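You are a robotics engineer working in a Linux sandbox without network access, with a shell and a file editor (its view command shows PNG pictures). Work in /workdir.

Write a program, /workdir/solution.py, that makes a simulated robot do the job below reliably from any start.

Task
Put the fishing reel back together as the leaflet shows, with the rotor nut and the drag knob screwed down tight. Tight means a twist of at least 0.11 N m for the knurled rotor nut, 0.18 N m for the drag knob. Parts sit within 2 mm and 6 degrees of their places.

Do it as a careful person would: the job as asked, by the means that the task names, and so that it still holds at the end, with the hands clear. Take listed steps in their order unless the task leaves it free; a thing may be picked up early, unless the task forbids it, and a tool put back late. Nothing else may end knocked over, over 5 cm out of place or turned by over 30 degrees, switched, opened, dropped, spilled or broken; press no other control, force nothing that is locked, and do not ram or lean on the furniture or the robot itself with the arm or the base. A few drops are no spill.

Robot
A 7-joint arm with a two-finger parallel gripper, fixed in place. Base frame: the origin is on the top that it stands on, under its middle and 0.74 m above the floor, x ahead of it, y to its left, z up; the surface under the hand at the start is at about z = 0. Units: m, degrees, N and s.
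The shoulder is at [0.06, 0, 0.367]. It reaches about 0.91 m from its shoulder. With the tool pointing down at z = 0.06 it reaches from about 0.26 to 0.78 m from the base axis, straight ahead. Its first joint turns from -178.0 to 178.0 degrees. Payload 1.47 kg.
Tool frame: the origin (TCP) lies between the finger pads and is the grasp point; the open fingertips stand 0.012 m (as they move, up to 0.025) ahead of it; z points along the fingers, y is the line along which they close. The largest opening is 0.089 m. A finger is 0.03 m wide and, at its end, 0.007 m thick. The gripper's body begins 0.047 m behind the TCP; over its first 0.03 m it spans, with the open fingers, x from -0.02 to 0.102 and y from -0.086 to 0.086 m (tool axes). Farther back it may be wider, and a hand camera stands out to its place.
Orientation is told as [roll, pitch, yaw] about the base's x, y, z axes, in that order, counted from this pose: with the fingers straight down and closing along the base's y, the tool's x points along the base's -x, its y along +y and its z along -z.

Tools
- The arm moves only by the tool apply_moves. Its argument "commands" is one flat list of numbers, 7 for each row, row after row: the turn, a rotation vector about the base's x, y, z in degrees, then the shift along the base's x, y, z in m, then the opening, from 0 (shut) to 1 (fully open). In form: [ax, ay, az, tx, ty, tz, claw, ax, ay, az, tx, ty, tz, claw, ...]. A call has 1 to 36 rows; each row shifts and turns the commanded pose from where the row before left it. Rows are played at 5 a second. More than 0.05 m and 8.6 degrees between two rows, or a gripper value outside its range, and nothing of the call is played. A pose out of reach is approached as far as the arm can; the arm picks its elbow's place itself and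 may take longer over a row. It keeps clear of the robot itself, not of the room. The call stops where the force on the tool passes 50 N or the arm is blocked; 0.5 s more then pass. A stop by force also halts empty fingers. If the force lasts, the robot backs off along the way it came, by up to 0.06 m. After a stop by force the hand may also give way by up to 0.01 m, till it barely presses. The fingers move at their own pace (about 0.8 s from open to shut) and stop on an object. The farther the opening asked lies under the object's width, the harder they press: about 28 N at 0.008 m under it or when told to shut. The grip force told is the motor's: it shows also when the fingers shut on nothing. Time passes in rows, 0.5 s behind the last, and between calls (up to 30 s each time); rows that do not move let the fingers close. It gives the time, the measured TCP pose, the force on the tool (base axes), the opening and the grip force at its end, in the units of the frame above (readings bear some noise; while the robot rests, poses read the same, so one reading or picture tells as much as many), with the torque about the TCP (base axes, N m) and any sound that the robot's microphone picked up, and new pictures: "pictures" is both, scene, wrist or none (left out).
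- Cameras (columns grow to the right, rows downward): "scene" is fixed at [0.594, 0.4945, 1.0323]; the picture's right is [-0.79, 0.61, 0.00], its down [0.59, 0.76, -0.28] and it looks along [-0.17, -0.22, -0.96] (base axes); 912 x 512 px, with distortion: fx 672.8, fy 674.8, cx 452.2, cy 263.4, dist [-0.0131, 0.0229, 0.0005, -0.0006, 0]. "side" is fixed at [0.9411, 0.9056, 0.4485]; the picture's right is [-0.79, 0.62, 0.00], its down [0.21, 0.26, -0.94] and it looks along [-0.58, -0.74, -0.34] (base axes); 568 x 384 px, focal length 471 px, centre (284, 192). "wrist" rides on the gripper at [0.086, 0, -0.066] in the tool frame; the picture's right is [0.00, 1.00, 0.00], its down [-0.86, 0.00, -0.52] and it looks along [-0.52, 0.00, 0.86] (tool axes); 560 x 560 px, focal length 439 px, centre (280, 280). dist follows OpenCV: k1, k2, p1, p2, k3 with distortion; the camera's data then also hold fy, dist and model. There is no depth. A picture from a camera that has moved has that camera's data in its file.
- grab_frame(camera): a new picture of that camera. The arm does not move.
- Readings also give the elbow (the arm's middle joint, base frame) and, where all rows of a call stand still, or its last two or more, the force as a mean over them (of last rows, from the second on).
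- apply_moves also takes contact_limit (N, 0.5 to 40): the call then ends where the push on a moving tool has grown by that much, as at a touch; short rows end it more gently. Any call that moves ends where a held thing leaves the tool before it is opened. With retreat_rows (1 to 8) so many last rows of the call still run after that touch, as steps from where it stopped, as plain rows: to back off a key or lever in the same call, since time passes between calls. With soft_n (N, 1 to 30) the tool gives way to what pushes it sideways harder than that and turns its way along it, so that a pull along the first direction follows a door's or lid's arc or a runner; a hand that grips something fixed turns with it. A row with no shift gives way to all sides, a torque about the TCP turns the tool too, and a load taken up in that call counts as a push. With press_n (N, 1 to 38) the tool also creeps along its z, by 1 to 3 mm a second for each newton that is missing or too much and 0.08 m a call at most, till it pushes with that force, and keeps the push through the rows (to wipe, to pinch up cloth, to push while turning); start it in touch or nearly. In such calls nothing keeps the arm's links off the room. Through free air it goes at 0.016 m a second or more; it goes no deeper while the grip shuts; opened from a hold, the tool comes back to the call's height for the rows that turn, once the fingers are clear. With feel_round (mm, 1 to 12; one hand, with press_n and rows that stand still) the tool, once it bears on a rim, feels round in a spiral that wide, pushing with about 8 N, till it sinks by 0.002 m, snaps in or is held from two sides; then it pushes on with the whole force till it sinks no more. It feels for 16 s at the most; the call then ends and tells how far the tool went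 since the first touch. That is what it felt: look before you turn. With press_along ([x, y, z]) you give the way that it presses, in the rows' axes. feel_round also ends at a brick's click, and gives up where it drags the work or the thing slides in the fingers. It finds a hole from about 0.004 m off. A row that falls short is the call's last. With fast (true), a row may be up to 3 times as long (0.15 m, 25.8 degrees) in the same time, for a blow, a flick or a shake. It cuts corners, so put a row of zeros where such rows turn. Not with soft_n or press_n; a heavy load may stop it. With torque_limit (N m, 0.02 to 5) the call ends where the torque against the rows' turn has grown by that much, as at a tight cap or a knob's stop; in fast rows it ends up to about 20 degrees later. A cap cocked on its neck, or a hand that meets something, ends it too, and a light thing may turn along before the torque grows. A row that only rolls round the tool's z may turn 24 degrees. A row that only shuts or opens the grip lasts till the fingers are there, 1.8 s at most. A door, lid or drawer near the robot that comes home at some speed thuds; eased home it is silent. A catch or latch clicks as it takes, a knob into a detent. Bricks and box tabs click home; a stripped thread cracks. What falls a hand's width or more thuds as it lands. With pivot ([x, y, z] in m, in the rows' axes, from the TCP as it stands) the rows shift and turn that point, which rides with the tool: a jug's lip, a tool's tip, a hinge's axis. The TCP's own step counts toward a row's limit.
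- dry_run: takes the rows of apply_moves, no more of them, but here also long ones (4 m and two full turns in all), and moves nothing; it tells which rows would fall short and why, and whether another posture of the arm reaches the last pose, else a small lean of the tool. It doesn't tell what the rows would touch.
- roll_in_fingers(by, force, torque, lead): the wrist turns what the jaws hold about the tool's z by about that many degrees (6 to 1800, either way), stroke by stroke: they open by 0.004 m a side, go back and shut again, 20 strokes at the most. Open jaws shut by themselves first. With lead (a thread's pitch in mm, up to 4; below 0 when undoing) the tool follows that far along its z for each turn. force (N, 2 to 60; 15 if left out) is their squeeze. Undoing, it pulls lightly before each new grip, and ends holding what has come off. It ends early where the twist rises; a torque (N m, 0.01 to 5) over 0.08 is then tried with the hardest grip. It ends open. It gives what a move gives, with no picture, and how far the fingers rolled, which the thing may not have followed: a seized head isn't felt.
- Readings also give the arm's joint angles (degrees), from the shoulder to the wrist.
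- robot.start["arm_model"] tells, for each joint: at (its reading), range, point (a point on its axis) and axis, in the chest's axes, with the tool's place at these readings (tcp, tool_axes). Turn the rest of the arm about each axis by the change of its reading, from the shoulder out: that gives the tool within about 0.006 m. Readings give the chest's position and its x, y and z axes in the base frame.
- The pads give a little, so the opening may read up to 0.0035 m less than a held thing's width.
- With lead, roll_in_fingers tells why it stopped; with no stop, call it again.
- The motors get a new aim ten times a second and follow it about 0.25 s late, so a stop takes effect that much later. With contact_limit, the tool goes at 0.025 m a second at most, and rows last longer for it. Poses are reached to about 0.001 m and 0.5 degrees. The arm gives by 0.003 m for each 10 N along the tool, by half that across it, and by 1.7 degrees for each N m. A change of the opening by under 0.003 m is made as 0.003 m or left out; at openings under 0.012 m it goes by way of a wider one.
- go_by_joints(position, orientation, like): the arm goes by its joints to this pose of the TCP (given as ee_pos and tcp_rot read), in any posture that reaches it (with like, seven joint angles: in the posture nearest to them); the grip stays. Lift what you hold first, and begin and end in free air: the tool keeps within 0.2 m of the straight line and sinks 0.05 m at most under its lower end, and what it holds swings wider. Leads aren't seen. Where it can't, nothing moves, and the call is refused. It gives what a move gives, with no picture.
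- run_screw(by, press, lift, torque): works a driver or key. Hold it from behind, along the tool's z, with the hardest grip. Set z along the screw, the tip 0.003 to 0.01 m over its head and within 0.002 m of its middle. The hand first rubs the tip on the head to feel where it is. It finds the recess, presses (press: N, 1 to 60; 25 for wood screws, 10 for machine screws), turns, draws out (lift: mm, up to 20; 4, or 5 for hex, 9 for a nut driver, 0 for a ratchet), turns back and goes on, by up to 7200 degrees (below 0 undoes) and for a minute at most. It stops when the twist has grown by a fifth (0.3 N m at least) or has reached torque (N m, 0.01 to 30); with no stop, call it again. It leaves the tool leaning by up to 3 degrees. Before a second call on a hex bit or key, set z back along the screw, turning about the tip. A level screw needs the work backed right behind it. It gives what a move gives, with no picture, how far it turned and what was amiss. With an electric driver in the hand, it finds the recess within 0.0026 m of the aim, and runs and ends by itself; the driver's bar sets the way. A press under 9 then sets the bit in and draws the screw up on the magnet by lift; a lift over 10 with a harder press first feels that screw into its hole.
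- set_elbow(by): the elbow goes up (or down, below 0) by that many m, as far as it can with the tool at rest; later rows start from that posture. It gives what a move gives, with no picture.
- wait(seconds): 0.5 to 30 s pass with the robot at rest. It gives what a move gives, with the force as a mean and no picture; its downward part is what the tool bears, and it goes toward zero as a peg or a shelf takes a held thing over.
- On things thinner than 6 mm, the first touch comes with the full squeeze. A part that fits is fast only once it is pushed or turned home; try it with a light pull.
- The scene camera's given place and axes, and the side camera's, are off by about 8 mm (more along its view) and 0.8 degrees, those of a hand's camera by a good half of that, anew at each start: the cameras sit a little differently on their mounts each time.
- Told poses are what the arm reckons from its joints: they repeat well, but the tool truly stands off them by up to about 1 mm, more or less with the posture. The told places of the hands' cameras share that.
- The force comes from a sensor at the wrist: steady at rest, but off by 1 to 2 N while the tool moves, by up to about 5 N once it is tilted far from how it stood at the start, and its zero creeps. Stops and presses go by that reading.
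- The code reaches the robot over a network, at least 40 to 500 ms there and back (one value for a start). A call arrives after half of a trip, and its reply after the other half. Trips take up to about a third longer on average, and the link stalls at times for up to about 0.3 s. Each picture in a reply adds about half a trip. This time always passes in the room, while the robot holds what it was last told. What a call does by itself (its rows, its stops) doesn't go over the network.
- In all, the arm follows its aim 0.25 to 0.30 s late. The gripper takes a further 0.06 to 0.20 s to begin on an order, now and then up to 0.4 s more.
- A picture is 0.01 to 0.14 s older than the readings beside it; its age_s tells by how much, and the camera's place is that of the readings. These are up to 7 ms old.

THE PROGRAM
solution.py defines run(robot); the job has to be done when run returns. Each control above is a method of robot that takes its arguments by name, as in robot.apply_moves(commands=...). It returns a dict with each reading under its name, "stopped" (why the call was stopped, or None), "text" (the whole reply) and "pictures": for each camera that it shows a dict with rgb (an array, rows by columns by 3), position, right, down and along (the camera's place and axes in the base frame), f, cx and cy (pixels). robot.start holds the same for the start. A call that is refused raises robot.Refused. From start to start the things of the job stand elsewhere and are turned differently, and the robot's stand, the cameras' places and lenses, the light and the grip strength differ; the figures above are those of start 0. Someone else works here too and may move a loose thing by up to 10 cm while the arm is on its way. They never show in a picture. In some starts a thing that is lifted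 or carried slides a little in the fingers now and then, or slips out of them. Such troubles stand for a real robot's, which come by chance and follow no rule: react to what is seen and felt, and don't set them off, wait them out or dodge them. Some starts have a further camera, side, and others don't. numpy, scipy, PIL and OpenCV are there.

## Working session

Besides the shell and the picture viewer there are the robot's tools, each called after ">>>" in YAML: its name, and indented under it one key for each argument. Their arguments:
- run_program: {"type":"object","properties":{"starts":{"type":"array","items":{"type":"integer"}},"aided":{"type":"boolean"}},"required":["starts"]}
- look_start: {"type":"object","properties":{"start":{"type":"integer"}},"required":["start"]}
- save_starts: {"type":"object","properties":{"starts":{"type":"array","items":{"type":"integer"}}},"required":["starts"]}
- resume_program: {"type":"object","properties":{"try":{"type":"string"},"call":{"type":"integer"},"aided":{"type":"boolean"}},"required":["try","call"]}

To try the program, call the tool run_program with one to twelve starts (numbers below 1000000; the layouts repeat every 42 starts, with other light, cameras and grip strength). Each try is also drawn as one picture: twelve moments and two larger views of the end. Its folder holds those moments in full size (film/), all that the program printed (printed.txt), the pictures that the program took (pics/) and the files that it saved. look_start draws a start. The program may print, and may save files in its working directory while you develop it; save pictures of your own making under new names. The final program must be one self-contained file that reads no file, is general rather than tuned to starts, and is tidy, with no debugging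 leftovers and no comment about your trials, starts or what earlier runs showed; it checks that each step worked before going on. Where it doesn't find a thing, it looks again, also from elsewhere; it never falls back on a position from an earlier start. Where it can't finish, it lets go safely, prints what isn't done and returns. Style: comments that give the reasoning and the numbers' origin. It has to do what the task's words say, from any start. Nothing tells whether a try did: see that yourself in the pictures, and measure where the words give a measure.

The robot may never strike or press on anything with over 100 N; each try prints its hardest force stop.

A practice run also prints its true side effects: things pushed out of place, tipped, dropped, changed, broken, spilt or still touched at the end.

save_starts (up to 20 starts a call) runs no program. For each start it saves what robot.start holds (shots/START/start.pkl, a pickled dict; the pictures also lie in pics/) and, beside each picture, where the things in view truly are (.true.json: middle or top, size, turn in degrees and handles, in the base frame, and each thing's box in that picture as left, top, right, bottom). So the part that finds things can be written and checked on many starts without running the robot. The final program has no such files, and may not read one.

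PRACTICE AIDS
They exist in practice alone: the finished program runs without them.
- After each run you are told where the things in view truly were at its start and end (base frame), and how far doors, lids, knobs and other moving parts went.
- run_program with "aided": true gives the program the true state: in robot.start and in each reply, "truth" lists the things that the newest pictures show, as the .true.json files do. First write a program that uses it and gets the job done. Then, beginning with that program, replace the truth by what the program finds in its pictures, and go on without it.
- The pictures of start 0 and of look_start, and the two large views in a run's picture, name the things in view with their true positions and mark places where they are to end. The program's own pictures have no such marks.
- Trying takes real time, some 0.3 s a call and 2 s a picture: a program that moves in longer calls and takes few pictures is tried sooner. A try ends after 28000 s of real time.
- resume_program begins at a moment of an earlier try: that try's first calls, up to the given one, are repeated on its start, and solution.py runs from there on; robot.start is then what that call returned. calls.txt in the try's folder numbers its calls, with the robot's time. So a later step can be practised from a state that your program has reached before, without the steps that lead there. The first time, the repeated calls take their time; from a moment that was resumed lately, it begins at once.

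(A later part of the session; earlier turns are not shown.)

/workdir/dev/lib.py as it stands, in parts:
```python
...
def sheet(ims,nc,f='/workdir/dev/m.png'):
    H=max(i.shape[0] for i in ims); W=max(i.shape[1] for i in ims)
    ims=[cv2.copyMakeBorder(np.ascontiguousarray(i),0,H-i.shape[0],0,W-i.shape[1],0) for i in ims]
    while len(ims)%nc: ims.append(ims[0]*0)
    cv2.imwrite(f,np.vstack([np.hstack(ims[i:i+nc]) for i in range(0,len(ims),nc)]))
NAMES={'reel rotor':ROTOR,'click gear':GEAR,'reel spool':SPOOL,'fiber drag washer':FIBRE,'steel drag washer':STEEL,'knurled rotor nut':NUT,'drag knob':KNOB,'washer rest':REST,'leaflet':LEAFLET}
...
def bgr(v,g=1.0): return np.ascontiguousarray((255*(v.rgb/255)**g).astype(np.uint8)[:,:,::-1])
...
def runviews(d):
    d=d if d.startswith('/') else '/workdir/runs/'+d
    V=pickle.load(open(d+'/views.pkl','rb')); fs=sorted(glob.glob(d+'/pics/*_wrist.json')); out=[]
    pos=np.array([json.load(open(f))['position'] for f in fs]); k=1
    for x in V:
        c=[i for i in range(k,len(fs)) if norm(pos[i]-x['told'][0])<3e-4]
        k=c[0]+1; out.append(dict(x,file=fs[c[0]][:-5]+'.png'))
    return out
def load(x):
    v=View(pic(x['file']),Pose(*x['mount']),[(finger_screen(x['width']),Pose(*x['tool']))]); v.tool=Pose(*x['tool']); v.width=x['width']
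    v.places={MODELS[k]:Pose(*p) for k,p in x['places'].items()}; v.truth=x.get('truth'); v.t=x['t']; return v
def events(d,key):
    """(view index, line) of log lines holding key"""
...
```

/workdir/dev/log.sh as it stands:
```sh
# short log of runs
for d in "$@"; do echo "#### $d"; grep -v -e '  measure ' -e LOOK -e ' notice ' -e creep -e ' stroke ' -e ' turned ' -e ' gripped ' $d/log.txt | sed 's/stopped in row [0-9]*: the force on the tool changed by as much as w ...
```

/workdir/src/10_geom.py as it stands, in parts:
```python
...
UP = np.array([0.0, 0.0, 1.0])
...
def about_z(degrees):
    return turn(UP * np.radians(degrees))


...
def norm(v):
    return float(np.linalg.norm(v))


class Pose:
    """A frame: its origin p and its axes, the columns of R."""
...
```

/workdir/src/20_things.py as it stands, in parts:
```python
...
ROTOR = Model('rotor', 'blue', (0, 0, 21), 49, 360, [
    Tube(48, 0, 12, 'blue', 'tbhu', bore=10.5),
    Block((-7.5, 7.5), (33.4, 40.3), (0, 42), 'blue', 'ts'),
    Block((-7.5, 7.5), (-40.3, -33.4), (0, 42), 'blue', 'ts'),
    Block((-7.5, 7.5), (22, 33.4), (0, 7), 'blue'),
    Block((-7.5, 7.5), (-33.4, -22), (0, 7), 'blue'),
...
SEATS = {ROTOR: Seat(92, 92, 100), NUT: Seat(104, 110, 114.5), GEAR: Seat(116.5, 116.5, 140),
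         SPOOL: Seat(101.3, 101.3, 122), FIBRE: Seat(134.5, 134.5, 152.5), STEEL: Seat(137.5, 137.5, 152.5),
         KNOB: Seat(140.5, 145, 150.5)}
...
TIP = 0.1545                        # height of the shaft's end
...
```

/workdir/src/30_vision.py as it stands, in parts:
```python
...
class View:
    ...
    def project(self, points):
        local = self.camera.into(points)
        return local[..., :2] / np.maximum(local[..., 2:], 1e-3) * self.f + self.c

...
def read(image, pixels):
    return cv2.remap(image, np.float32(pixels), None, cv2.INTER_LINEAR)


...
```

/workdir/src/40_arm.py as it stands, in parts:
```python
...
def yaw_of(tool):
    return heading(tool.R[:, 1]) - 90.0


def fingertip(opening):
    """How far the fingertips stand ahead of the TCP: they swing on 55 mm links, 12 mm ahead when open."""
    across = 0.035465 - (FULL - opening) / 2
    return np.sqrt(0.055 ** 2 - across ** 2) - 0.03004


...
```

```bash
cd /workdir && for s in 86 90 108; do grep -A8 "== click gear" runs/022_start$s/log.txt | head -1; sh dev/log.sh runs/022_start$s | sed -n '/== click gear/,/== spool/p' | grep -e plan -e down -e TROUBLE -e examined -e hunt; grep -A1 "down click" runs/022_start$s/log.txt | grep gripped; done; for s in 86 100 95 87; do echo "# $s"; grep -B7 -A0 "cannot be brought" runs/022_start$s/log.txt | grep -v notice | cut -c1-200;  sh dev/log.sh runs/022_start$s | tail -7; done
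```

```text
 219.4 ===== click gear
 219.4 plan click gear <419.5 301.6 -0.0 y0.0> <419.5 301.6 26.6 y-135.0 lean 0.0> 0 [-0 -0 1] True False
 231.6 down click gear None <419.9 301.3 26.4 y-135.1 lean 0.1> <419.4 301.3 26.6 y-135.0 lean 0.0> [-0.2 0 0.2]
 233.5 !!! TROUBLE the fingers missed the click gear <419.8 301.4 26.4 y-135.1 lean 0.1> 0.008
 237.0 hunt click gear [419.5 301.6 -6.742e-14] 0.32
 252.2 examined click gear 2 0.8568 <444.1 255.1 -0.0 y0.0> [444.1 255.1 3.968]
 252.2 plan click gear <444.1 255.1 -0.0 y0.0> <444.2 255.1 31.7 y-60.0 lean 24.0> 0 [-0.2034 0.3522 0.9135] True False
 266.0 down click gear None <443.8 254.8 31.5 y-60.1 lean 24.1> <444.2 255.1 31.7 y-60.0 lean 24.0> [-0.1 -0.3 -0.2]
 233.5 gripped 0.008 0.1 [0 0 0.1]
 267.5 gripped 0.0205 24.8 [-0.1 -0.3 0.2]
 228.9 ===== click gear
 228.9 plan click gear <550.7 414.1 0.0 y0.0> <550.7 414.1 26.6 y-135.0 lean 0.0> 0 [-0 -0 1] True False
 241.6 down click gear None <550.8 414.1 26.5 y-135.2 lean 0.2> <550.7 414.1 26.6 y-135.0 lean 0.0> [0 -0.1 0.5]
 243.2 !!! TROUBLE the fingers missed the click gear <550.7 414.1 26.6 y-135.2 lean 0.2> 0.008
 246.9 hunt click gear [550.7 414.1 4.101e-15] 0.32
 262.2 examined click gear 2 0.8613 <600.6 434.6 0.0 y0.0> [600.6 434.6 4.032]
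 262.2 plan click gear <600.6 434.6 0.0 y0.0> <600.6 434.6 26.6 y-135.0 lean 0.0> 0 [-0 -0 1] True False
 275.9 down click gear None <600.2 434.7 26.8 y-135.1 lean 0.2> <600.6 434.6 26.6 y-135.0 lean 0.0> [0.1 0.3 0.3]
 243.2 gripped 0.008 0.1 [0.1 -0.2 0.6]
 277.5 gripped 0.0205 26.4 [0.3 0.2 0.5]
 218.6 ===== click gear
 218.6 plan click gear <458.9 21.8 0.0 y0.0> <458.9 21.8 26.6 y-180.0 lean 0.0> 0 [-0 -0 1] True False
 230.7 down click gear None <458.9 21.8 26.5 y-179.9 lean 0.3> <459.3 21.7 26.6 y-180.0 lean 0.0> [0.2 -0.2 -0.4]
 232.1 !!! TROUBLE the fingers missed the click gear <458.9 22.1 26.3 y-179.9 lean 0.3> 0.0084
 235.6 hunt click gear [458.9 21.78 2.573e-13] 0.32
 249.0 examined click gear 2 0.8765 <531.9 43.1 -0.1 y0.0> [531.9 43.07 3.886]
 249.0 plan click gear <531.9 43.1 -0.1 y0.0> <531.9 43.1 26.5 y-180.0 lean 0.0> 0 [-0 -0 1] True False
 262.6 down click gear None <532.1 42.8 26.3 y-180.0 lean 0.2> <531.9 43.1 26.5 y-180.0 lean 0.0> [0 0.2 -0.3]
 232.1 gripped 0.0084 0 [-0.2 -0.4 0]
 263.9 gripped 0.0217 20.9 [-0.2 0.2 0]
# 86
 349.3 ===== steel washer
 349.3 plan steel washer <806.8 312.2 18.0 y1.9> <802.8 304.6 42.1 y-118.1 lean 40.0> 0 [-0.3027 -0.5671 0.766] True False
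 355.1 LOOK 28 <769.4 242.3 126.4 y-118.2 lean 39.9> [-18 70 47 77 -18 24 -52]
 361.0 down steel washer None <802.4 304.5 42.2 y-118.2 lean 40.0> <802.5 304.6 42.1 y-118.1 lean 40.0> [-1.1 0.8 0]
 362.4 gripped 0.0232 22.5 [-1 0.7 0.1]
 364.3 !!! TROUBLE the steel washer cannot be brought to the shaft as it is held <786.9 276.3 80.1 y-118.2 lean 39.9> 0.0232
 371.6 set down steel washer <608.3 244.0 5.1 y53.9 tilt 0.2> <611.8 236.0 29.0 y-66.1 lean 39.9> None
 376.9 hunt steel washer [608.3 244 5.085] 0.32
 392.8 examined steel washer 2 0.8991 <607.9 244.8 -0.2 y0.0> [607.9 244.8 1.259]
 392.8 plan steel washer <607.9 244.8 -0.2 y0.0> None
 392.8 !!! GIVE UP there is no way to take hold of the steel washer
 400.8 END real 593.8 cpu 44.34
NoneType: None
# 100
 326.9 plan fibre washer <773.6 245.7 18.0 y8.9> <773.0 244.3 42.5 y-111.1 lean 24.0> 0 [-0.1466 -0.3794 0.9135] True False
 334.1 LOOK 20 <756.4 202.8 142.1 y-111.2 lean 24.2> [4 56 12 70 16 43 -70]
 341.1 down fibre washer None <772.3 244.1 41.6 y-111.2 lean 24.2> <772.7 244.3 42.5 y-111.1 lean 24.0> [0 0.4 -0.3]
 342.9 gripped 0.0231 27.4 [0.6 0.3 -0.4]
 345.0 !!! TROUBLE the fibre washer cannot be brought to the shaft as it is held <767.2 228.8 78.2 y-111.2 lean 24.2> 0.0231
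 353.1 set down fibre washer <608.0 243.9 5.8 y-35.9 tilt 0.1> <606.5 243.2 29.4 y-155.9 lean 24.0> TOUCH
 359.4 hunt fibre washer [608 243.9 5.794] 0.32
 375.7 examined fibre washer 2 0.9844 <606.7 244.0 -0.4 y0.0> [606.7 244 1.082]
 375.7 plan fibre washer <606.7 244.0 -0.4 y0.0> None
 375.7 !!! GIVE UP there is no way to take hold of the fibre washer
 383.3 END real 541 cpu 34.24
NoneType: None
# 95
 352.0 ===== steel washer
 352.0 plan steel washer <218.4 35.8 18.0 y16.3> <218.0 34.4 43.7 y-103.7 lean 16.0> 0 [0.06549 0.2677 0.9613] True False
 381.4 LOOK 23 <225.3 63.9 149.6 y-103.7 lean 15.9> [28 -31 6 177 -11 46 -35]
 388.3 down steel washer None <217.8 35.3 43.5 y-103.8 lean 15.9> <217.5 35.4 43.7 y-103.7 lean 16.0> [0.7 -0.4 0]
 389.8 gripped 0.0231 25.5 [0.6 -0.3 0.3]
 391.7 !!! TROUBLE the steel washer cannot be brought to the shaft as it is held <219.8 45.9 82.2 y-103.7 lean 15.9> 0.0231
 352.0 plan steel washer <218.4 35.8 18.0 y16.3> <218.0 34.4 43.7 y-103.7 lean 16.0> 0 [0.06549 0.2677 0.9613] True False
 388.3 down steel washer None <217.8 35.3 43.5 y-103.8 lean 15.9> <217.5 35.4 43.7 y-103.7 lean 16.0> [0.7 -0.4 0]
 391.7 !!! TROUBLE the steel washer cannot be brought to the shaft as it is held <219.8 45.9 82.2 y-103.7 lean 15.9> 0.0231
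   TEXT time_s: 391.7 | ee_pos: [0.2198, 0.0459, 0.0822] | tcp_rot: [-0.1, -15.9, -103.7] | force: [0.4, -0.2, -0.2] | torque: [0.03, 0.06, -0.05] | gripper_width: 0.0231
 391.7 !!! GIVE UP there is no room to put the steel washer down
 404.5 END real 606.9 cpu 60.51
NoneType: None
# 87
  82.0 on shaft rotor [0.73 0.68 0.42 0.42 0.42] 0.3548 0.7282 <525.6 99.6 92.1 y86.8>
  87.0 ===== rotor nut
  87.0 plan rotor nut <224.1 67.3 -0.0 y0.0> <227.2 68.1 29.2 y-165.0 lean 8.0> 0 [0.1344 0.03602 0.9903] True False
  95.6 LOOK 10 <242.1 71.7 137.9 y-165.0 lean 8.0> [27 -26 -9 176 -5 38 9]
 101.1 down rotor nut None <228.0 67.4 29.5 y-165.0 lean 8.1> <227.7 67.0 29.2 y-165.0 lean 8.0> [0.4 -0.1 0.6]
 102.5 gripped 0.0196 28.1 [0 -0.1 1.3]
 104.2 !!! TROUBLE the rotor nut cannot be brought to the shaft as it is held <235.0 68.5 83.5 y-165.0 lean 8.1> 0.0196
  87.0 plan rotor nut <224.1 67.3 -0.0 y0.0> <227.2 68.1 29.2 y-165.0 lean 8.0> 0 [0.1344 0.03602 0.9903] True False
 101.1 down rotor nut None <228.0 67.4 29.5 y-165.0 lean 8.1> <227.7 67.0 29.2 y-165.0 lean 8.0> [0.4 -0.1 0.6]
 104.2 !!! TROUBLE the rotor nut cannot be brought to the shaft as it is held <235.0 68.5 83.5 y-165.0 lean 8.1> 0.0196
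   TEXT time_s: 104.2 | ee_pos: [0.235, 0.0685, 0.0835] | tcp_rot: [0.0, -8.1, -165.0] | force: [0.0, -0.3, -0.1] | torque: [0.04, 0.0, -0.01] | gripper_width: 0.0196 | g
 104.2 !!! GIVE UP there is no room to put the rotor nut down
 116.5 END real 209.5 cpu 28.7
NoneType: None
```

```bash
cd /workdir && W=330 sh dev/log.sh runs/022_start85 | sed -n '/== spool/,$p' | head -14; grep LOOK runs/022_start85/log.txt | tail -12 | head -6; W=420 sh dev/log.sh runs/022_start110 | sed -n '/== drag/,$p' | head -24 | cut -c1-420; grep LOOK runs/022_start110/log.txt | tail -4
```

```text
 276.5 ===== spool
 276.5 plan spool <595.4 -132.6 -0.0 y0.0> <595.4 -132.6 40.2 y-195.0 lean 0.0> 0 [6.637e-17 2.477e-16 1] True False
 287.9 down spool None <595.9 -132.6 40.4 y-194.9 lean 0.1> <595.9 -132.9 40.2 y-195.0 lean 0.0> [0.3 0.3 0.1]
 298.1 in hand spool 0.7704 True 0.7637 -> [-0.4 0 1.1] [0 -0 0]
 303.6 slid spool TOUCH <467.2 -154.6 126.6 y5.2 tilt 0.1> <466.8 -154.7 110.4 y5.4> [-0.4 -0.1 -0.7] 0.0581
 321.8 felt <466.6 -154.0 112.4 y7.1 tilt 1.8> [1.9 -11.9 8.4] 0.0581
 325.5 !!! TROUBLE the arm fell short <462.1 -146.3 190.9 y-187.0 lean 1.3> 0.0653
   TEXT time_s: 325.5 | ee_pos: [0.4621, -0.1463, 0.1909] | tcp_rot: [-1.2, 0.6, 173.0] | force: [0.1, 0.2, 0.0] | torque: [0.0, 0.01, 0.0] | gripper_width: 0.0653 | gripper_force: 0.1 | joint angles: [-20.5, 4.5, 0.0, 136.6, 2.1, 38.6, -15.1] | elbow: [0.13, -0.026, 0.6548] | joints allow a turn about the tool's z of: [190.0, -
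 328.1 hunt spool [595.4 -132.6 -6.281e-13] 0.32
 342.4 hunt spool [661.9 -651.7 29] 0.25
 342.4 hunt spool [98.7 158.3 29] 0.25
 362.7 examined spool 2 0.3469 <138.9 185.2 42.8 y-81.8 lean 89.8> [142.1 163 42.69]
 377.4 hunt spool [641.7 -48.59 39] 0.25
 388.1 hunt spool [368.2 -138.1 -0.07375] 0.32
 332.1 LOOK 19 <599.0 -133.5 222.3 y-194.0 lean 19.7> [-14 14 0 126 -0 21 0]
 337.2 LOOK 20 <456.0 -153.6 240.4 y-201.3 lean 20.0> [-18 -11 -3 152 -1 19 1]
 342.4 LOOK 21 <642.6 -36.6 153.0 y-183.7 lean 19.6> [-6 27 2 120 -3 13 2]
 351.3 LOOK 22 <186.7 183.5 153.4 y-164.0 lean 20.4> [29 -14 19 163 20 50 16]
 355.1 LOOK 23 <163.5 175.2 128.0 y-165.8 lean 20.2> [31 -13 21 168 25 44 16]
 362.7 LOOK 24 <134.6 177.8 143.6 y-237.3 lean 19.9> [40 -29 49 172 13 44 130]
 385.5 ===== drag knob
 385.5 plan drag knob <305.1 180.9 0.0 y16.8> <305.1 180.9 25.8 y-148.2 lean 0.0> 0 [-0 -0 1] True False
 396.3 down drag knob None <305.3 180.8 25.7 y-148.2 lean 0.1> <305.3 180.4 25.8 y-148.2 lean 0.0> [-0.1 0 0.1]
 397.7 !!! TROUBLE the fingers missed the drag knob <305.1 180.7 25.7 y-148.2 lean 0.1> 0.0292
   TEXT time_s: 397.7 | ee_pos: [0.3051, 0.1807, 0.0257] | tcp_rot: [-0.1, -0.1, -148.2] | force: [0.0, -0.1, 0.0] | mean force: [-0.02, -0.03, 0.02] | torque: [0.03, 0.02, 0.01] | gripper_width: 0.0292 | gripper_force: 0.1 | joint angles: [37.7, 22.7, 0.9, 158.8, 9.6, -1.4, -2.8] | elbow: [0.1871, 0.0988, 0.617] | joints allow a turn about the tool's z of: [230.0, -240.0] | chest position: [-0.0, -0.0001, 0.367] | c
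 401.2 hunt drag knob [305.1 180.9 7.67e-13] 0.32
 421.2 examined drag knob 2 0.4706 <412.1 245.1 28.1 y-142.5 lean 36.0> [408.2 250.3 19.16]
 436.3 !!! TROUBLE the arm fell short <281.9 255.7 187.8 y-130.8 lean 20.0> 0.0887
   TEXT time_s: 436.3 | ee_pos: [0.2819, 0.2557, 0.1878] | tcp_rot: [0.0, 20.0, -130.8] | force: [-0.1, 0.1, 0.0] | torque: [-0.01, 0.0, -0.01] | gripper_width: 0.0887 | gripper_force: 0.1 | joint angles: [175.2, 36.6, -112.0, 164.3, 74.2, 29.5, -51.1] | elbow: [-0.0939, 0.0619, 0.6139] | out of reach, approached as far as the arm can: row 3 (row 3: the arm would meet the robot's body; short by 0.012 m and 0.0 degree
 437.1 hunt drag knob [305.1 180.9 7.67e-13] 0.32
 438.2 !!! TROUBLE the arm fell short <282.2 254.7 188.7 y-130.8 lean 20.0> 0.0887
   TEXT time_s: 438.2 | ee_pos: [0.2822, 0.2547, 0.1887] | tcp_rot: [0.0, 20.0, -130.8] | force: [-0.2, 0.3, 0.0] | torque: [-0.04, -0.01, 0.0] | gripper_width: 0.0887 | gripper_force: 0.1 | joint angles: [175.3, 36.9, -112.4, 164.4, 74.1, 29.8, -51.2] | elbow: [-0.095, 0.0611, 0.6129] | out of reach, approached as far as the arm can: row 2 (row 2: the arm would meet the robot's body; short by 0.02 m and 3.0 degrees)
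 439.0 hunt drag knob [305.1 180.9 7.67e-13] 0.32
 440.1 !!! TROUBLE the arm fell short <282.2 254.8 188.8 y-130.8 lean 20.0> 0.0887
   TEXT time_s: 440.1 | ee_pos: [0.2822, 0.2548, 0.1888] | tcp_rot: [0.0, 20.0, -130.8] | force: [-0.2, 0.3, 0.0] | torque: [-0.05, -0.01, -0.01] | gripper_width: 0.0887 | gripper_force: 0.0 | joint angles: [175.3, 36.9, -112.4, 164.4, 74.1, 29.8, -51.2] | elbow: [-0.095, 0.0611, 0.6129] | out of reach, approached as far as the arm can: row 2 (row 2: the arm would meet the robot's body; short by 0.021 m and 3.0 degre
 440.9 hunt drag knob [305.1 180.9 7.67e-13] 0.32
 442.0 !!! TROUBLE the arm fell short <282.2 254.8 188.8 y-130.8 lean 20.0> 0.0887
   TEXT time_s: 442.0 | ee_pos: [0.2822, 0.2548, 0.1888] | tcp_rot: [0.0, 20.0, -130.8] | force: [-0.2, 0.4, 0.0] | torque: [-0.05, -0.01, -0.02] | gripper_width: 0.0887 | gripper_force: 0.0 | joint angles: [175.3, 36.9, -112.4, 164.4, 74.1, 29.8, -51.2] | elbow: [-0.095, 0.0611, 0.6129] | out of reach, approached as far as the arm can: row 2 (row 2: the arm would meet the robot's body; short by 0.021 m and 3.0 degre
 442.8 hunt drag knob [305.1 180.9 7.67e-13] 0.32
 443.8 !!! TROUBLE the arm fell short <282.2 254.8 188.8 y-130.8 lean 20.0> 0.0887
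   TEXT time_s: 443.8 | ee_pos: [0.2822, 0.2548, 0.1888] | tcp_rot: [0.0, 20.0, -130.8] | force: [-0.1, 0.4, -0.1] | torque: [-0.05, -0.01, -0.01] | gripper_width: 0.0887 | gripper_force: 0.1 | joint angles: [175.3, 36.9, -112.4, 164.4, 74.1, 29.8, -51.2] | elbow: [-0.095, 0.0611, 0.6129] | out of reach, approached as far as the arm can: row 2 (row 2: the arm would meet the robot's body; short by 0.021 m and 3.0 degr
 444.7 hunt drag knob [305.1 180.9 7.67e-13] 0.32
 445.7 !!! TROUBLE the arm fell short <282.2 254.8 188.8 y-130.8 lean 20.0> 0.0887
   TEXT time_s: 445.7 | ee_pos: [0.2822, 0.2548, 0.1888] | tcp_rot: [0.0, 20.0, -130.8] | force: [-0.1, 0.4, -0.1] | torque: [-0.05, -0.01, -0.01] | gripper_width: 0.0887 | gripper_force: 0.0 | joint angles: [175.3, 36.9, -112.4, 164.4, 74.1, 29.8, -51.2] | elbow: [-0.095, 0.0611, 0.6129] | out of reach, approached as far as the arm can: row 2 (row 2: the arm would meet the robot's body; short by 0.021 m and 3.0 degr
 404.7 LOOK 31 <307.6 183.3 222.1 y-143.5 lean 19.9> [42 -37 -9 175 -13 22 9]
 413.4 LOOK 32 <388.8 231.1 142.5 y-144.9 lean 20.0> [45 5 -5 159 18 -3 -14]
 421.2 LOOK 33 <408.1 270.6 238.3 y-24.7 lean 0.0> [30 1 8 131 -0 48 -117]
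 432.5 LOOK 34 <281.7 256.0 125.8 y-130.8 lean 19.8> [61 6 3 152 118 -6 -105]
```

```bash
cd /workdir && W=200 sh dev/log.sh runs/022_start119 | grep -v -e TEXT -e 'on shaft' | head -60 | cut -c1-150; W=200 sh dev/log.sh runs/022_start110 | grep -B4 -A4 'held thing' | grep -v TEXT | cut -c1-150
```

```text
#### runs/022_start119
   4.3 reel 0.9224 <391.3 -346.8 0.0 y-122.5>
  32.2 calibrated <391.9 -342.3 -0.0 y-120.4> 0.7562 <-4.7 2.7 -3.7 y0.1 tilt 0.3>
  32.2 spots 30
  32.2 ===== rotor
  32.2 plan rotor <503.0 -421.0 -0.0 y39.1> <503.0 -421.0 36.9 y-140.9 lean 0.0> 0 [-0 -0 1] True False
  61.4 down rotor None <502.8 -421.4 37.1 y-142.3 lean 0.0> <502.7 -421.0 36.9 y-142.3 lean 0.0> [0.4 -0.1 0.1]
  67.0 !!! TROUBLE stopped in row 8: the held thing left the tool <470.4 -399.1 91.8 y-187.7 lean 0.3> 0.0698
  68.0 hunt rotor [470.9 -398.3 0] 0.32
 101.0 examined rotor 2 0.8221 <511.3 -385.3 0.1 y13.5> [511.3 -385.3 21.15]
 101.0 plan rotor <511.3 -385.3 0.1 y13.5> <511.3 -385.3 37.0 y-166.5 lean 0.0> 0 [-0 -0 1] True False
 118.4 down rotor None <510.9 -385.7 36.8 y-166.6 lean 0.3> <511.3 -385.3 37.0 y-166.5 lean 0.0> [0.3 -0.2 0.1]
 128.5 in hand rotor 0.5751 False 0.5363 -> [-0.5 0 0.1] [-0 0 0]
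 134.9 slid rotor None <391.8 -343.2 92.3 y-120.5 tilt 0.1> <391.9 -342.3 92.0 y-120.4> [-0.2 0.3 2.3] 0.0824
 142.7 ===== rotor nut
 142.7 plan rotor nut <220.4 -361.1 -0.0 y0.0> <220.4 -361.1 26.9 y-240.0 lean 0.0> 0 [-0 -0 1] True False
 153.5 down rotor nut None <219.2 -361.2 26.5 y-240.1 lean 0.0> <219.4 -361.3 26.9 y-240.0 lean 0.0> [0.1 -0.3 0.1]
 156.5 !!! TROUBLE stopped in row 6: the held thing left the tool <219.1 -361.3 76.7 y-240.0 lean 0.1> 0.0094
 157.7 hunt rotor nut [219.5 -361.6 0] 0.32
 173.0 examined rotor nut 2 0.7464 <221.7 -359.1 -0.1 y0.0> [221.7 -359.1 5.371]
 173.0 plan rotor nut <221.7 -359.1 -0.1 y0.0> <221.7 -359.1 26.8 y-240.0 lean 0.0> 0 [-0 -0 1] True False
 187.1 down rotor nut None <221.5 -358.9 26.9 y-240.0 lean 0.2> <221.7 -359.1 26.8 y-240.0 lean 0.0> [0.2 -0.3 0]
 188.5 !!! TROUBLE the fingers missed the rotor nut <221.5 -359.0 26.9 y-240.0 lean 0.3> 0.0086
 192.0 hunt rotor nut [221.7 -359.1 -0.1289] 0.32
 208.1 examined rotor nut 2 0.7404 <139.4 -415.5 0.1 y-0.0> [139.4 -415.5 5.609]
 208.1 plan rotor nut <139.4 -415.5 0.1 y-0.0> <139.4 -415.5 27.1 y-255.0 lean 0.0> 0 [-0 -0 1] True False
 221.7 down rotor nut None <138.5 -415.6 26.7 y-255.0 lean 0.2> <139.4 -415.5 27.1 y-255.0 lean 0.0> [0.6 -0.4 -0.1]
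 232.7 in hand rotor nut 0.8273 False 0.7619 -> [0.1 -0 0.1] [0 -0 -0]
 238.0 slid rotor nut TOUCH <391.8 -342.3 110.6 y29.5 tilt 0.2> <391.9 -342.3 110.0 y29.6> [0.4 -0.3 0.2] 0.0191
 324.7 held rotor nut 0.1267 0.104 -83.84
 328.0 held rotor nut 0.13 0.1039 -86.84
 331.2 held rotor nut 0.13 0.1039 -89.84
 334.4 held rotor nut 0.2467 0.1039 -92.84
 345.8 ===== click gear
 345.8 plan click gear <146.1 -166.1 -0.0 y0.0> <147.8 -169.1 29.1 y-240.0 lean 8.0> 0 [0.06959 -0.1205 0.9903] True False
 357.2 down click gear None <148.0 -168.9 28.6 y-240.2 lean 8.0> <147.7 -169.0 29.1 y-240.0 lean 8.0> [0 -0.9 0.1]
 368.8 in hand click gear 0.6615 False 0.4286 -> [0.4 -0.1 0.1] [0 0 0]
 373.5 slid click gear None <391.6 -342.6 116.6 y14.7> <391.9 -342.3 116.5 y14.6> [-0.4 0 3.2] 0.0205
 377.2 ===== spool
 377.2 plan spool <292.9 -447.6 -0.0 y0.0> <292.9 -447.6 40.2 y-240.0 lean 0.0> 0 [-0 -0 1] True False
 388.2 down spool None <293.6 -447.2 40.3 y-239.9 lean 0.1> <293.0 -447.4 40.2 y-240.0 lean 0.0> [0 -0.3 -0.3]
 397.7 in hand spool 0.6658 False 0.6464 -> [-0.3 -0.1 0.1] [-0 0 0]
 403.5 slid spool TOUCH <392.2 -342.3 114.6 y-0.3 tilt 0.2> <391.9 -342.3 111.5 y-0.4> [-0.1 0.5 0.8] 0.0576
 406.9 ===== fibre washer
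 406.9 plan fibre washer <264.0 -292.2 18.0 y-55.2> <264.0 -292.2 39.8 y-160.2 lean 0.0> 0 [1.759e-16 -4.879e-16 1] True False
 418.8 down fibre washer None <263.7 -291.1 39.4 y-160.3 lean 0.3> <263.8 -291.7 39.8 y-160.2 lean 0.0> [0.2 -0.5 -0.3]
 427.9 in hand fibre washer 0.4932 True 0.5493 -> [-0.3 -0 -2.1] [0 -6.8 -0]
 427.9 !!! TROUBLE the fibre washer does not go on the shaft <391.8 -342.1 188.4 y-225.5 lean 0.1> 0.0227
 436.5 set down fibre washer <299.8 -415.8 5.8 y135.1 tilt 6.7> <299.8 -415.8 25.4 y30.2 lean 0.2> TOUCH
 441.6 hunt fibre washer [299.8 -415.8 5.763] 0.32
 457.7 examined fibre washer 2 0.9737 <300.3 -415.6 -0.1 y0.0> [300.3 -415.6 1.413]
 457.7 plan fibre washer <300.3 -415.6 -0.1 y0.0> <300.3 -415.6 26.5 y-240.0 lean 0.0> 0 [-0 -0 1] True True
 472.8 down fibre washer TOUCH <300.0 -416.3 25.1 y-239.8 lean 0.2> <300.3 -415.6 26.5 y-240.0 lean 0.0> [0.2 -0.5 0.1]
 482.6 in hand fibre washer 0.7857 False 0.8169 -> [-0 -0.2 0] [0 -0 0]
 485.7 slid fibre washer None <392.0 -342.8 146.5 y14.2 tilt 0.1> <391.9 -342.3 147.0 y14.6> [-0.3 0.2 1.1] 0.023
 488.9 ===== steel washer
 488.9 plan steel washer <234.6 -249.3 18.0 y-55.2> <234.6 -249.3 39.8 y-160.2 lean 0.0> 0 [-0 -0 1] True False
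 499.5 down steel washer None <234.1 -249.0 39.8 y-160.2 lean 0.1> <234.2 -249.1 39.8 y-160.2 lean 0.0> [-0.4 -0.5 -0.2]
 509.2 in hand steel washer 0.831 False 0.9167 -> [0.2 -0.1 0] [-0 -0 0]
 511.7 slid steel washer None <392.4 -342.3 150.6 y-120.3 tilt 0.1> <391.9 -342.3 151.0 y-120.4> [0.3 -0.5 0.5] 0.023
 221.1 on shaft rotor nut [0.66 0.61 0.45 0.43 0.37] 0.371 0.6633 <356.9 336.3 104.2 y104.4>
 221.1 ===== click gear
 221.1 plan click gear <371.5 483.2 -0.0 y0.0> <371.5 483.2 26.6 y-120.0 lean 0.0> 0 [-0 -0 1] True False
 233.4 down click gear None <371.2 483.8 26.6 y-119.9 lean 0.4> <370.9 483.4 26.6 y-120.0 lean 0.0> [0 0.1 -0.1]
 239.0 !!! TROUBLE stopped in row 8: the held thing left the tool <364.4 422.1 140.3 y-125.5 lean 0.4> 0.0095
 240.0 hunt click gear [364.9 422.2 0] 0.32
 253.6 examined click gear 2 0.8752 <361.2 448.9 0.0 y-0.0> [361.2 448.9 4.042]
 253.6 plan click gear <361.2 448.9 0.0 y-0.0> <361.2 448.9 26.6 y-90.0 lean 0.0> 0 [3.675e-16 -5.91e-32 1] True False
```

```bash
cd /workdir && cat > /tmp/a.py <<'E'
exec(open('/workdir/dev/lib.py').read())
KEY={v:k for k,v in NAMES.items()}
out=[]
for d,key,k in (('022_start119','in hand fibre',0),('022_start119','in hand fibre',1),('022_start119','in hand click',0),('022_start85','in hand spool',0)):
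    V=runviews(d); i,l=events(d,key)[k]; v=load(V[i]); m=[m for m in SEATS if m.name.split()[0] in key][0]
    t=[t for t in v.truth if t['name']==KEY[m]][0]; print(l[:90],'\n   truth',t['centre'],t['tilt'],t['foot_top_z'],'tool',v.tool.p, 'tip z',v.tool.p[2]-fingertip(v.width))
    c=v.project(np.array(t['centre'])); im=cv2.getRectSubPix(bgr(v,.7),(240,240),tuple(map(float,c))); out.append(cv2.resize(im,None,fx=1.5,fy=1.5,interpolation=cv2.INTER_CUBIC))
sheet(out,4)
E
python3 /tmp/a.py; grep -n "feel_round" runs/022_start85/calls.txt | cut -c1-150
```

```text
 427.9 in hand fibre washer 0.4932 True 0.5493 -> [-0.3 -0 -2.1] [0 -6.8 -0] 
   truth [0.391, -0.342, 0.172] 1 [0.17, 0.173] tool [ 0.3918 -0.3421  0.1884] tip z 0.16349087102601173
 482.6 in hand fibre washer 0.7857 False 0.8169 -> [-0 -0.2 0] [0 -0 0] 
   truth [0.392, -0.342, 0.168] 0 [0.167, 0.17] tool [ 0.3925 -0.3423  0.1924] tip z 0.1674975321358787
 368.8 in hand click gear 0.6615 False 0.4286 -> [0.4 -0.1 0.1] [0 0 0] 
   truth [0.392, -0.341, 0.17] 0 [0.166, 0.174] tool [ 0.3941 -0.3441  0.1951] tip z 0.17016371624964088
 298.1 in hand spool 0.7704 True 0.7637 -> [-0.4 0 1.1] [0 -0 0] 
   truth [0.467, -0.155, 0.189] 0 [0.167, 0.212] tool [ 0.467  -0.1547  0.2072] tip z 0.1860306671103792
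```

View /workdir/dev/m.png

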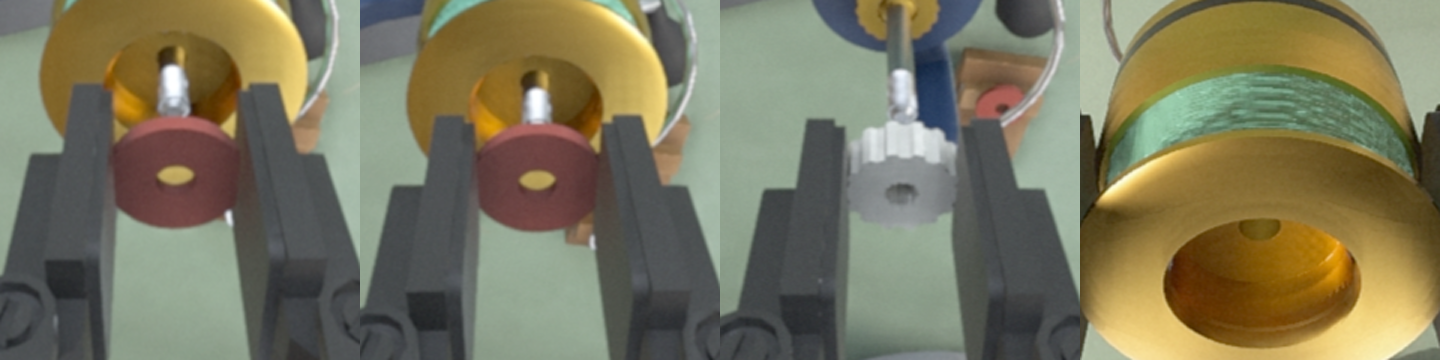

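```bash
cd /workdir && cat > dev/slides.py <<'E'
exec(open('/workdir/dev/lib.py').read())
KEY={v:k for k,v in NAMES.items()}
def inhand(d):
    V=runviews(d); last=None
    for i,l in events(d,'in hand'):
        m=[m for m in sorted(SEATS,key=lambda m:-len(m.name)) if 'hand '+m.name in l][0]; x=V[i]; tool=Pose(*x['tool'])
        T=[t for t in x['truth'] or [] if t['name']==KEY[m]]
        if T: yield x,m,tool,T[0],l
if 'slides' in sys.argv[0]:
  n=0
  for d in sys.argv[1:]:
    for x,m,tool,t,l in inhand(d):
        reel=Pose(*x['places']['reel']); c=np.array(t['centre']); want=reel.p+UP*(TIP+.012)+m.middle+(reel.R[:,0]*.007 if m is ROTOR else 0)
        e=about_z(-yaw_of(tool))@(c-want)*1000; n+=1
        if norm(e)>2 or t['tilt']>1.5: print(d,m.name,'lean %.0f'%(180-tool.tilt),'truth-plan',e.round(1),'tilt',t['tilt'],'|',l.split(m.name)[1][:22],l.split('->')[1][:70])
  print(n)
E
python3 dev/slides.py $(cd runs; ls -d 019_* 022_*) | cut -c1-200; sed -n '/feel/p' runs/022_start85/calls.txt | head -3; tail -75 runs/022_start85/calls.txt | head -22 | cut -c1-120
```

```text
019_start11 spool lean 1 truth-plan [0.1 0.8 2.1] tilt 1 |  0.7422 False 0.6897 <  [-0.2301 0.2268 0.09057] [2.121e-14 2.094e-14 -7.795e-16]
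019_start11 spool lean 1 truth-plan [-1.  -0.   2.1] tilt 1 |  0.7229 False 0.6857 <  [-0.1111 -0.3646 0.02417] [3.201e-16 7.963e-15 -1.425e-15]
019_start11 spool lean 1 truth-plan [-0.9  1.   3.1] tilt 1 |  0.7319 False 0.6782 <  [-0.3217 0.125 -0.07874] [9.408e-15 5.23e-15 -1.483e-15]
019_start2 rotor lean 0 truth-plan [-2.9  0.7 -2.4] tilt 3 |  0.6999 True 0.8307 <-  [2.047 0.09383 4.408] [-0.0005799 2.723 0.02146]
019_start2 fibre washer lean 16 truth-plan [ 0.  -0.5  0.1] tilt 2 |  0.9064 False 0.9861 <  [0.1619 -0.1091 0.06562] [6.845e-15 -2.153e-14 1.74e-15]
019_start6 rotor lean 0 truth-plan [ 0.  -0.4 -1.5] tilt 2 |  0.7155 True 0.8564 <-  [0.9533 -0.2456 2.363] [-0.003328 1.874 0.2389]
019_start7 rotor lean 0 truth-plan [-2.2 -0.2  0.5] tilt 0 |  0.6811 False 0.7391 <  [0.1926 -0.1417 0.1658] [0.001453 0.001453 -0.8326]
019_start8 rotor lean 0 truth-plan [-2.1 -0.  -1.4] tilt 3 |  0.6954 True 0.7725 <-  [1.153 -0.02765 2.39] [-0.001072 2.541 -0.02919]
019_start8 drag knob lean 0 truth-plan [ 0.4 -0.   2.6] tilt 0 |  0.6143 True 0.67 <-0.  [0.43 0.09923 -1.391] [-0.007348 2.672 0.1274]
019_start9 rotor lean 0 truth-plan [1.2 0.7 1.6] tilt 0 |  0.7467 False 0.6584 <  [0.3496 0.4036 0.03846] [-0.001101 0.002201 0.6306]
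022_start110 rotor lean 0 truth-plan [-0.3 -0.6 -7.5] tilt 4 |  0.7417 True 0.827 ->   [0.9 -0.5 9.7] [0 2.6 -0.5]
022_start110 spool lean 0 truth-plan [ 2.   1.1 -1. ] tilt 0 |  0.809 False 0.6971 ->  [-0.1 -0.2 0.2] [-0 0 0]
022_start119 fibre washer lean 0 truth-plan [0.9 0.5 4. ] tilt 1 |  0.4932 True 0.5493 ->  [-0.3 -0 -2.1] [0 -6.8 -0]
022_start125 rotor lean 0 truth-plan [ 2.2 -0.3  0.5] tilt 0 |  0.7783 False 0.7192 -  [0.2 -0.3 0.1] [0 -0 -0.3]
022_start86 rotor lean 0 truth-plan [-2.  -0.2  0.4] tilt 0 |  0.7157 False 0.7701 -  [-0.1 0 0.1] [-0 0 -0.2]
022_start90 fibre washer lean 16 truth-plan [ 0.1 -0.8 -0. ] tilt 3 |  0.848 False 0.9221 ->  [0.2 0.1 0.1] [-0 -0 0]
131
86 220.5 s apply_moves
87 221.5 s apply_moves
88 222.4 s apply_moves
89 223.4 s apply_moves
90 224.4 s apply_moves
91 225.3 s apply_moves
92 226.9 s apply_moves
93 228.9 s apply_moves
94 229.8 s apply_moves
95 231.5 s apply_moves
96 233.8 s go_by_joints
97 235.1 s go_by_joints
98 236.4 s go_by_joints
99 241.7 s apply_moves
100 242.7 s apply_moves
101 244.0 s apply_moves
102 249.0 s apply_moves
103 250.5 s apply_moves
104 252.5 s apply_moves
105 259.8 s apply_moves
106 260.7 s apply_moves
107 261.7 s apply_moves
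```

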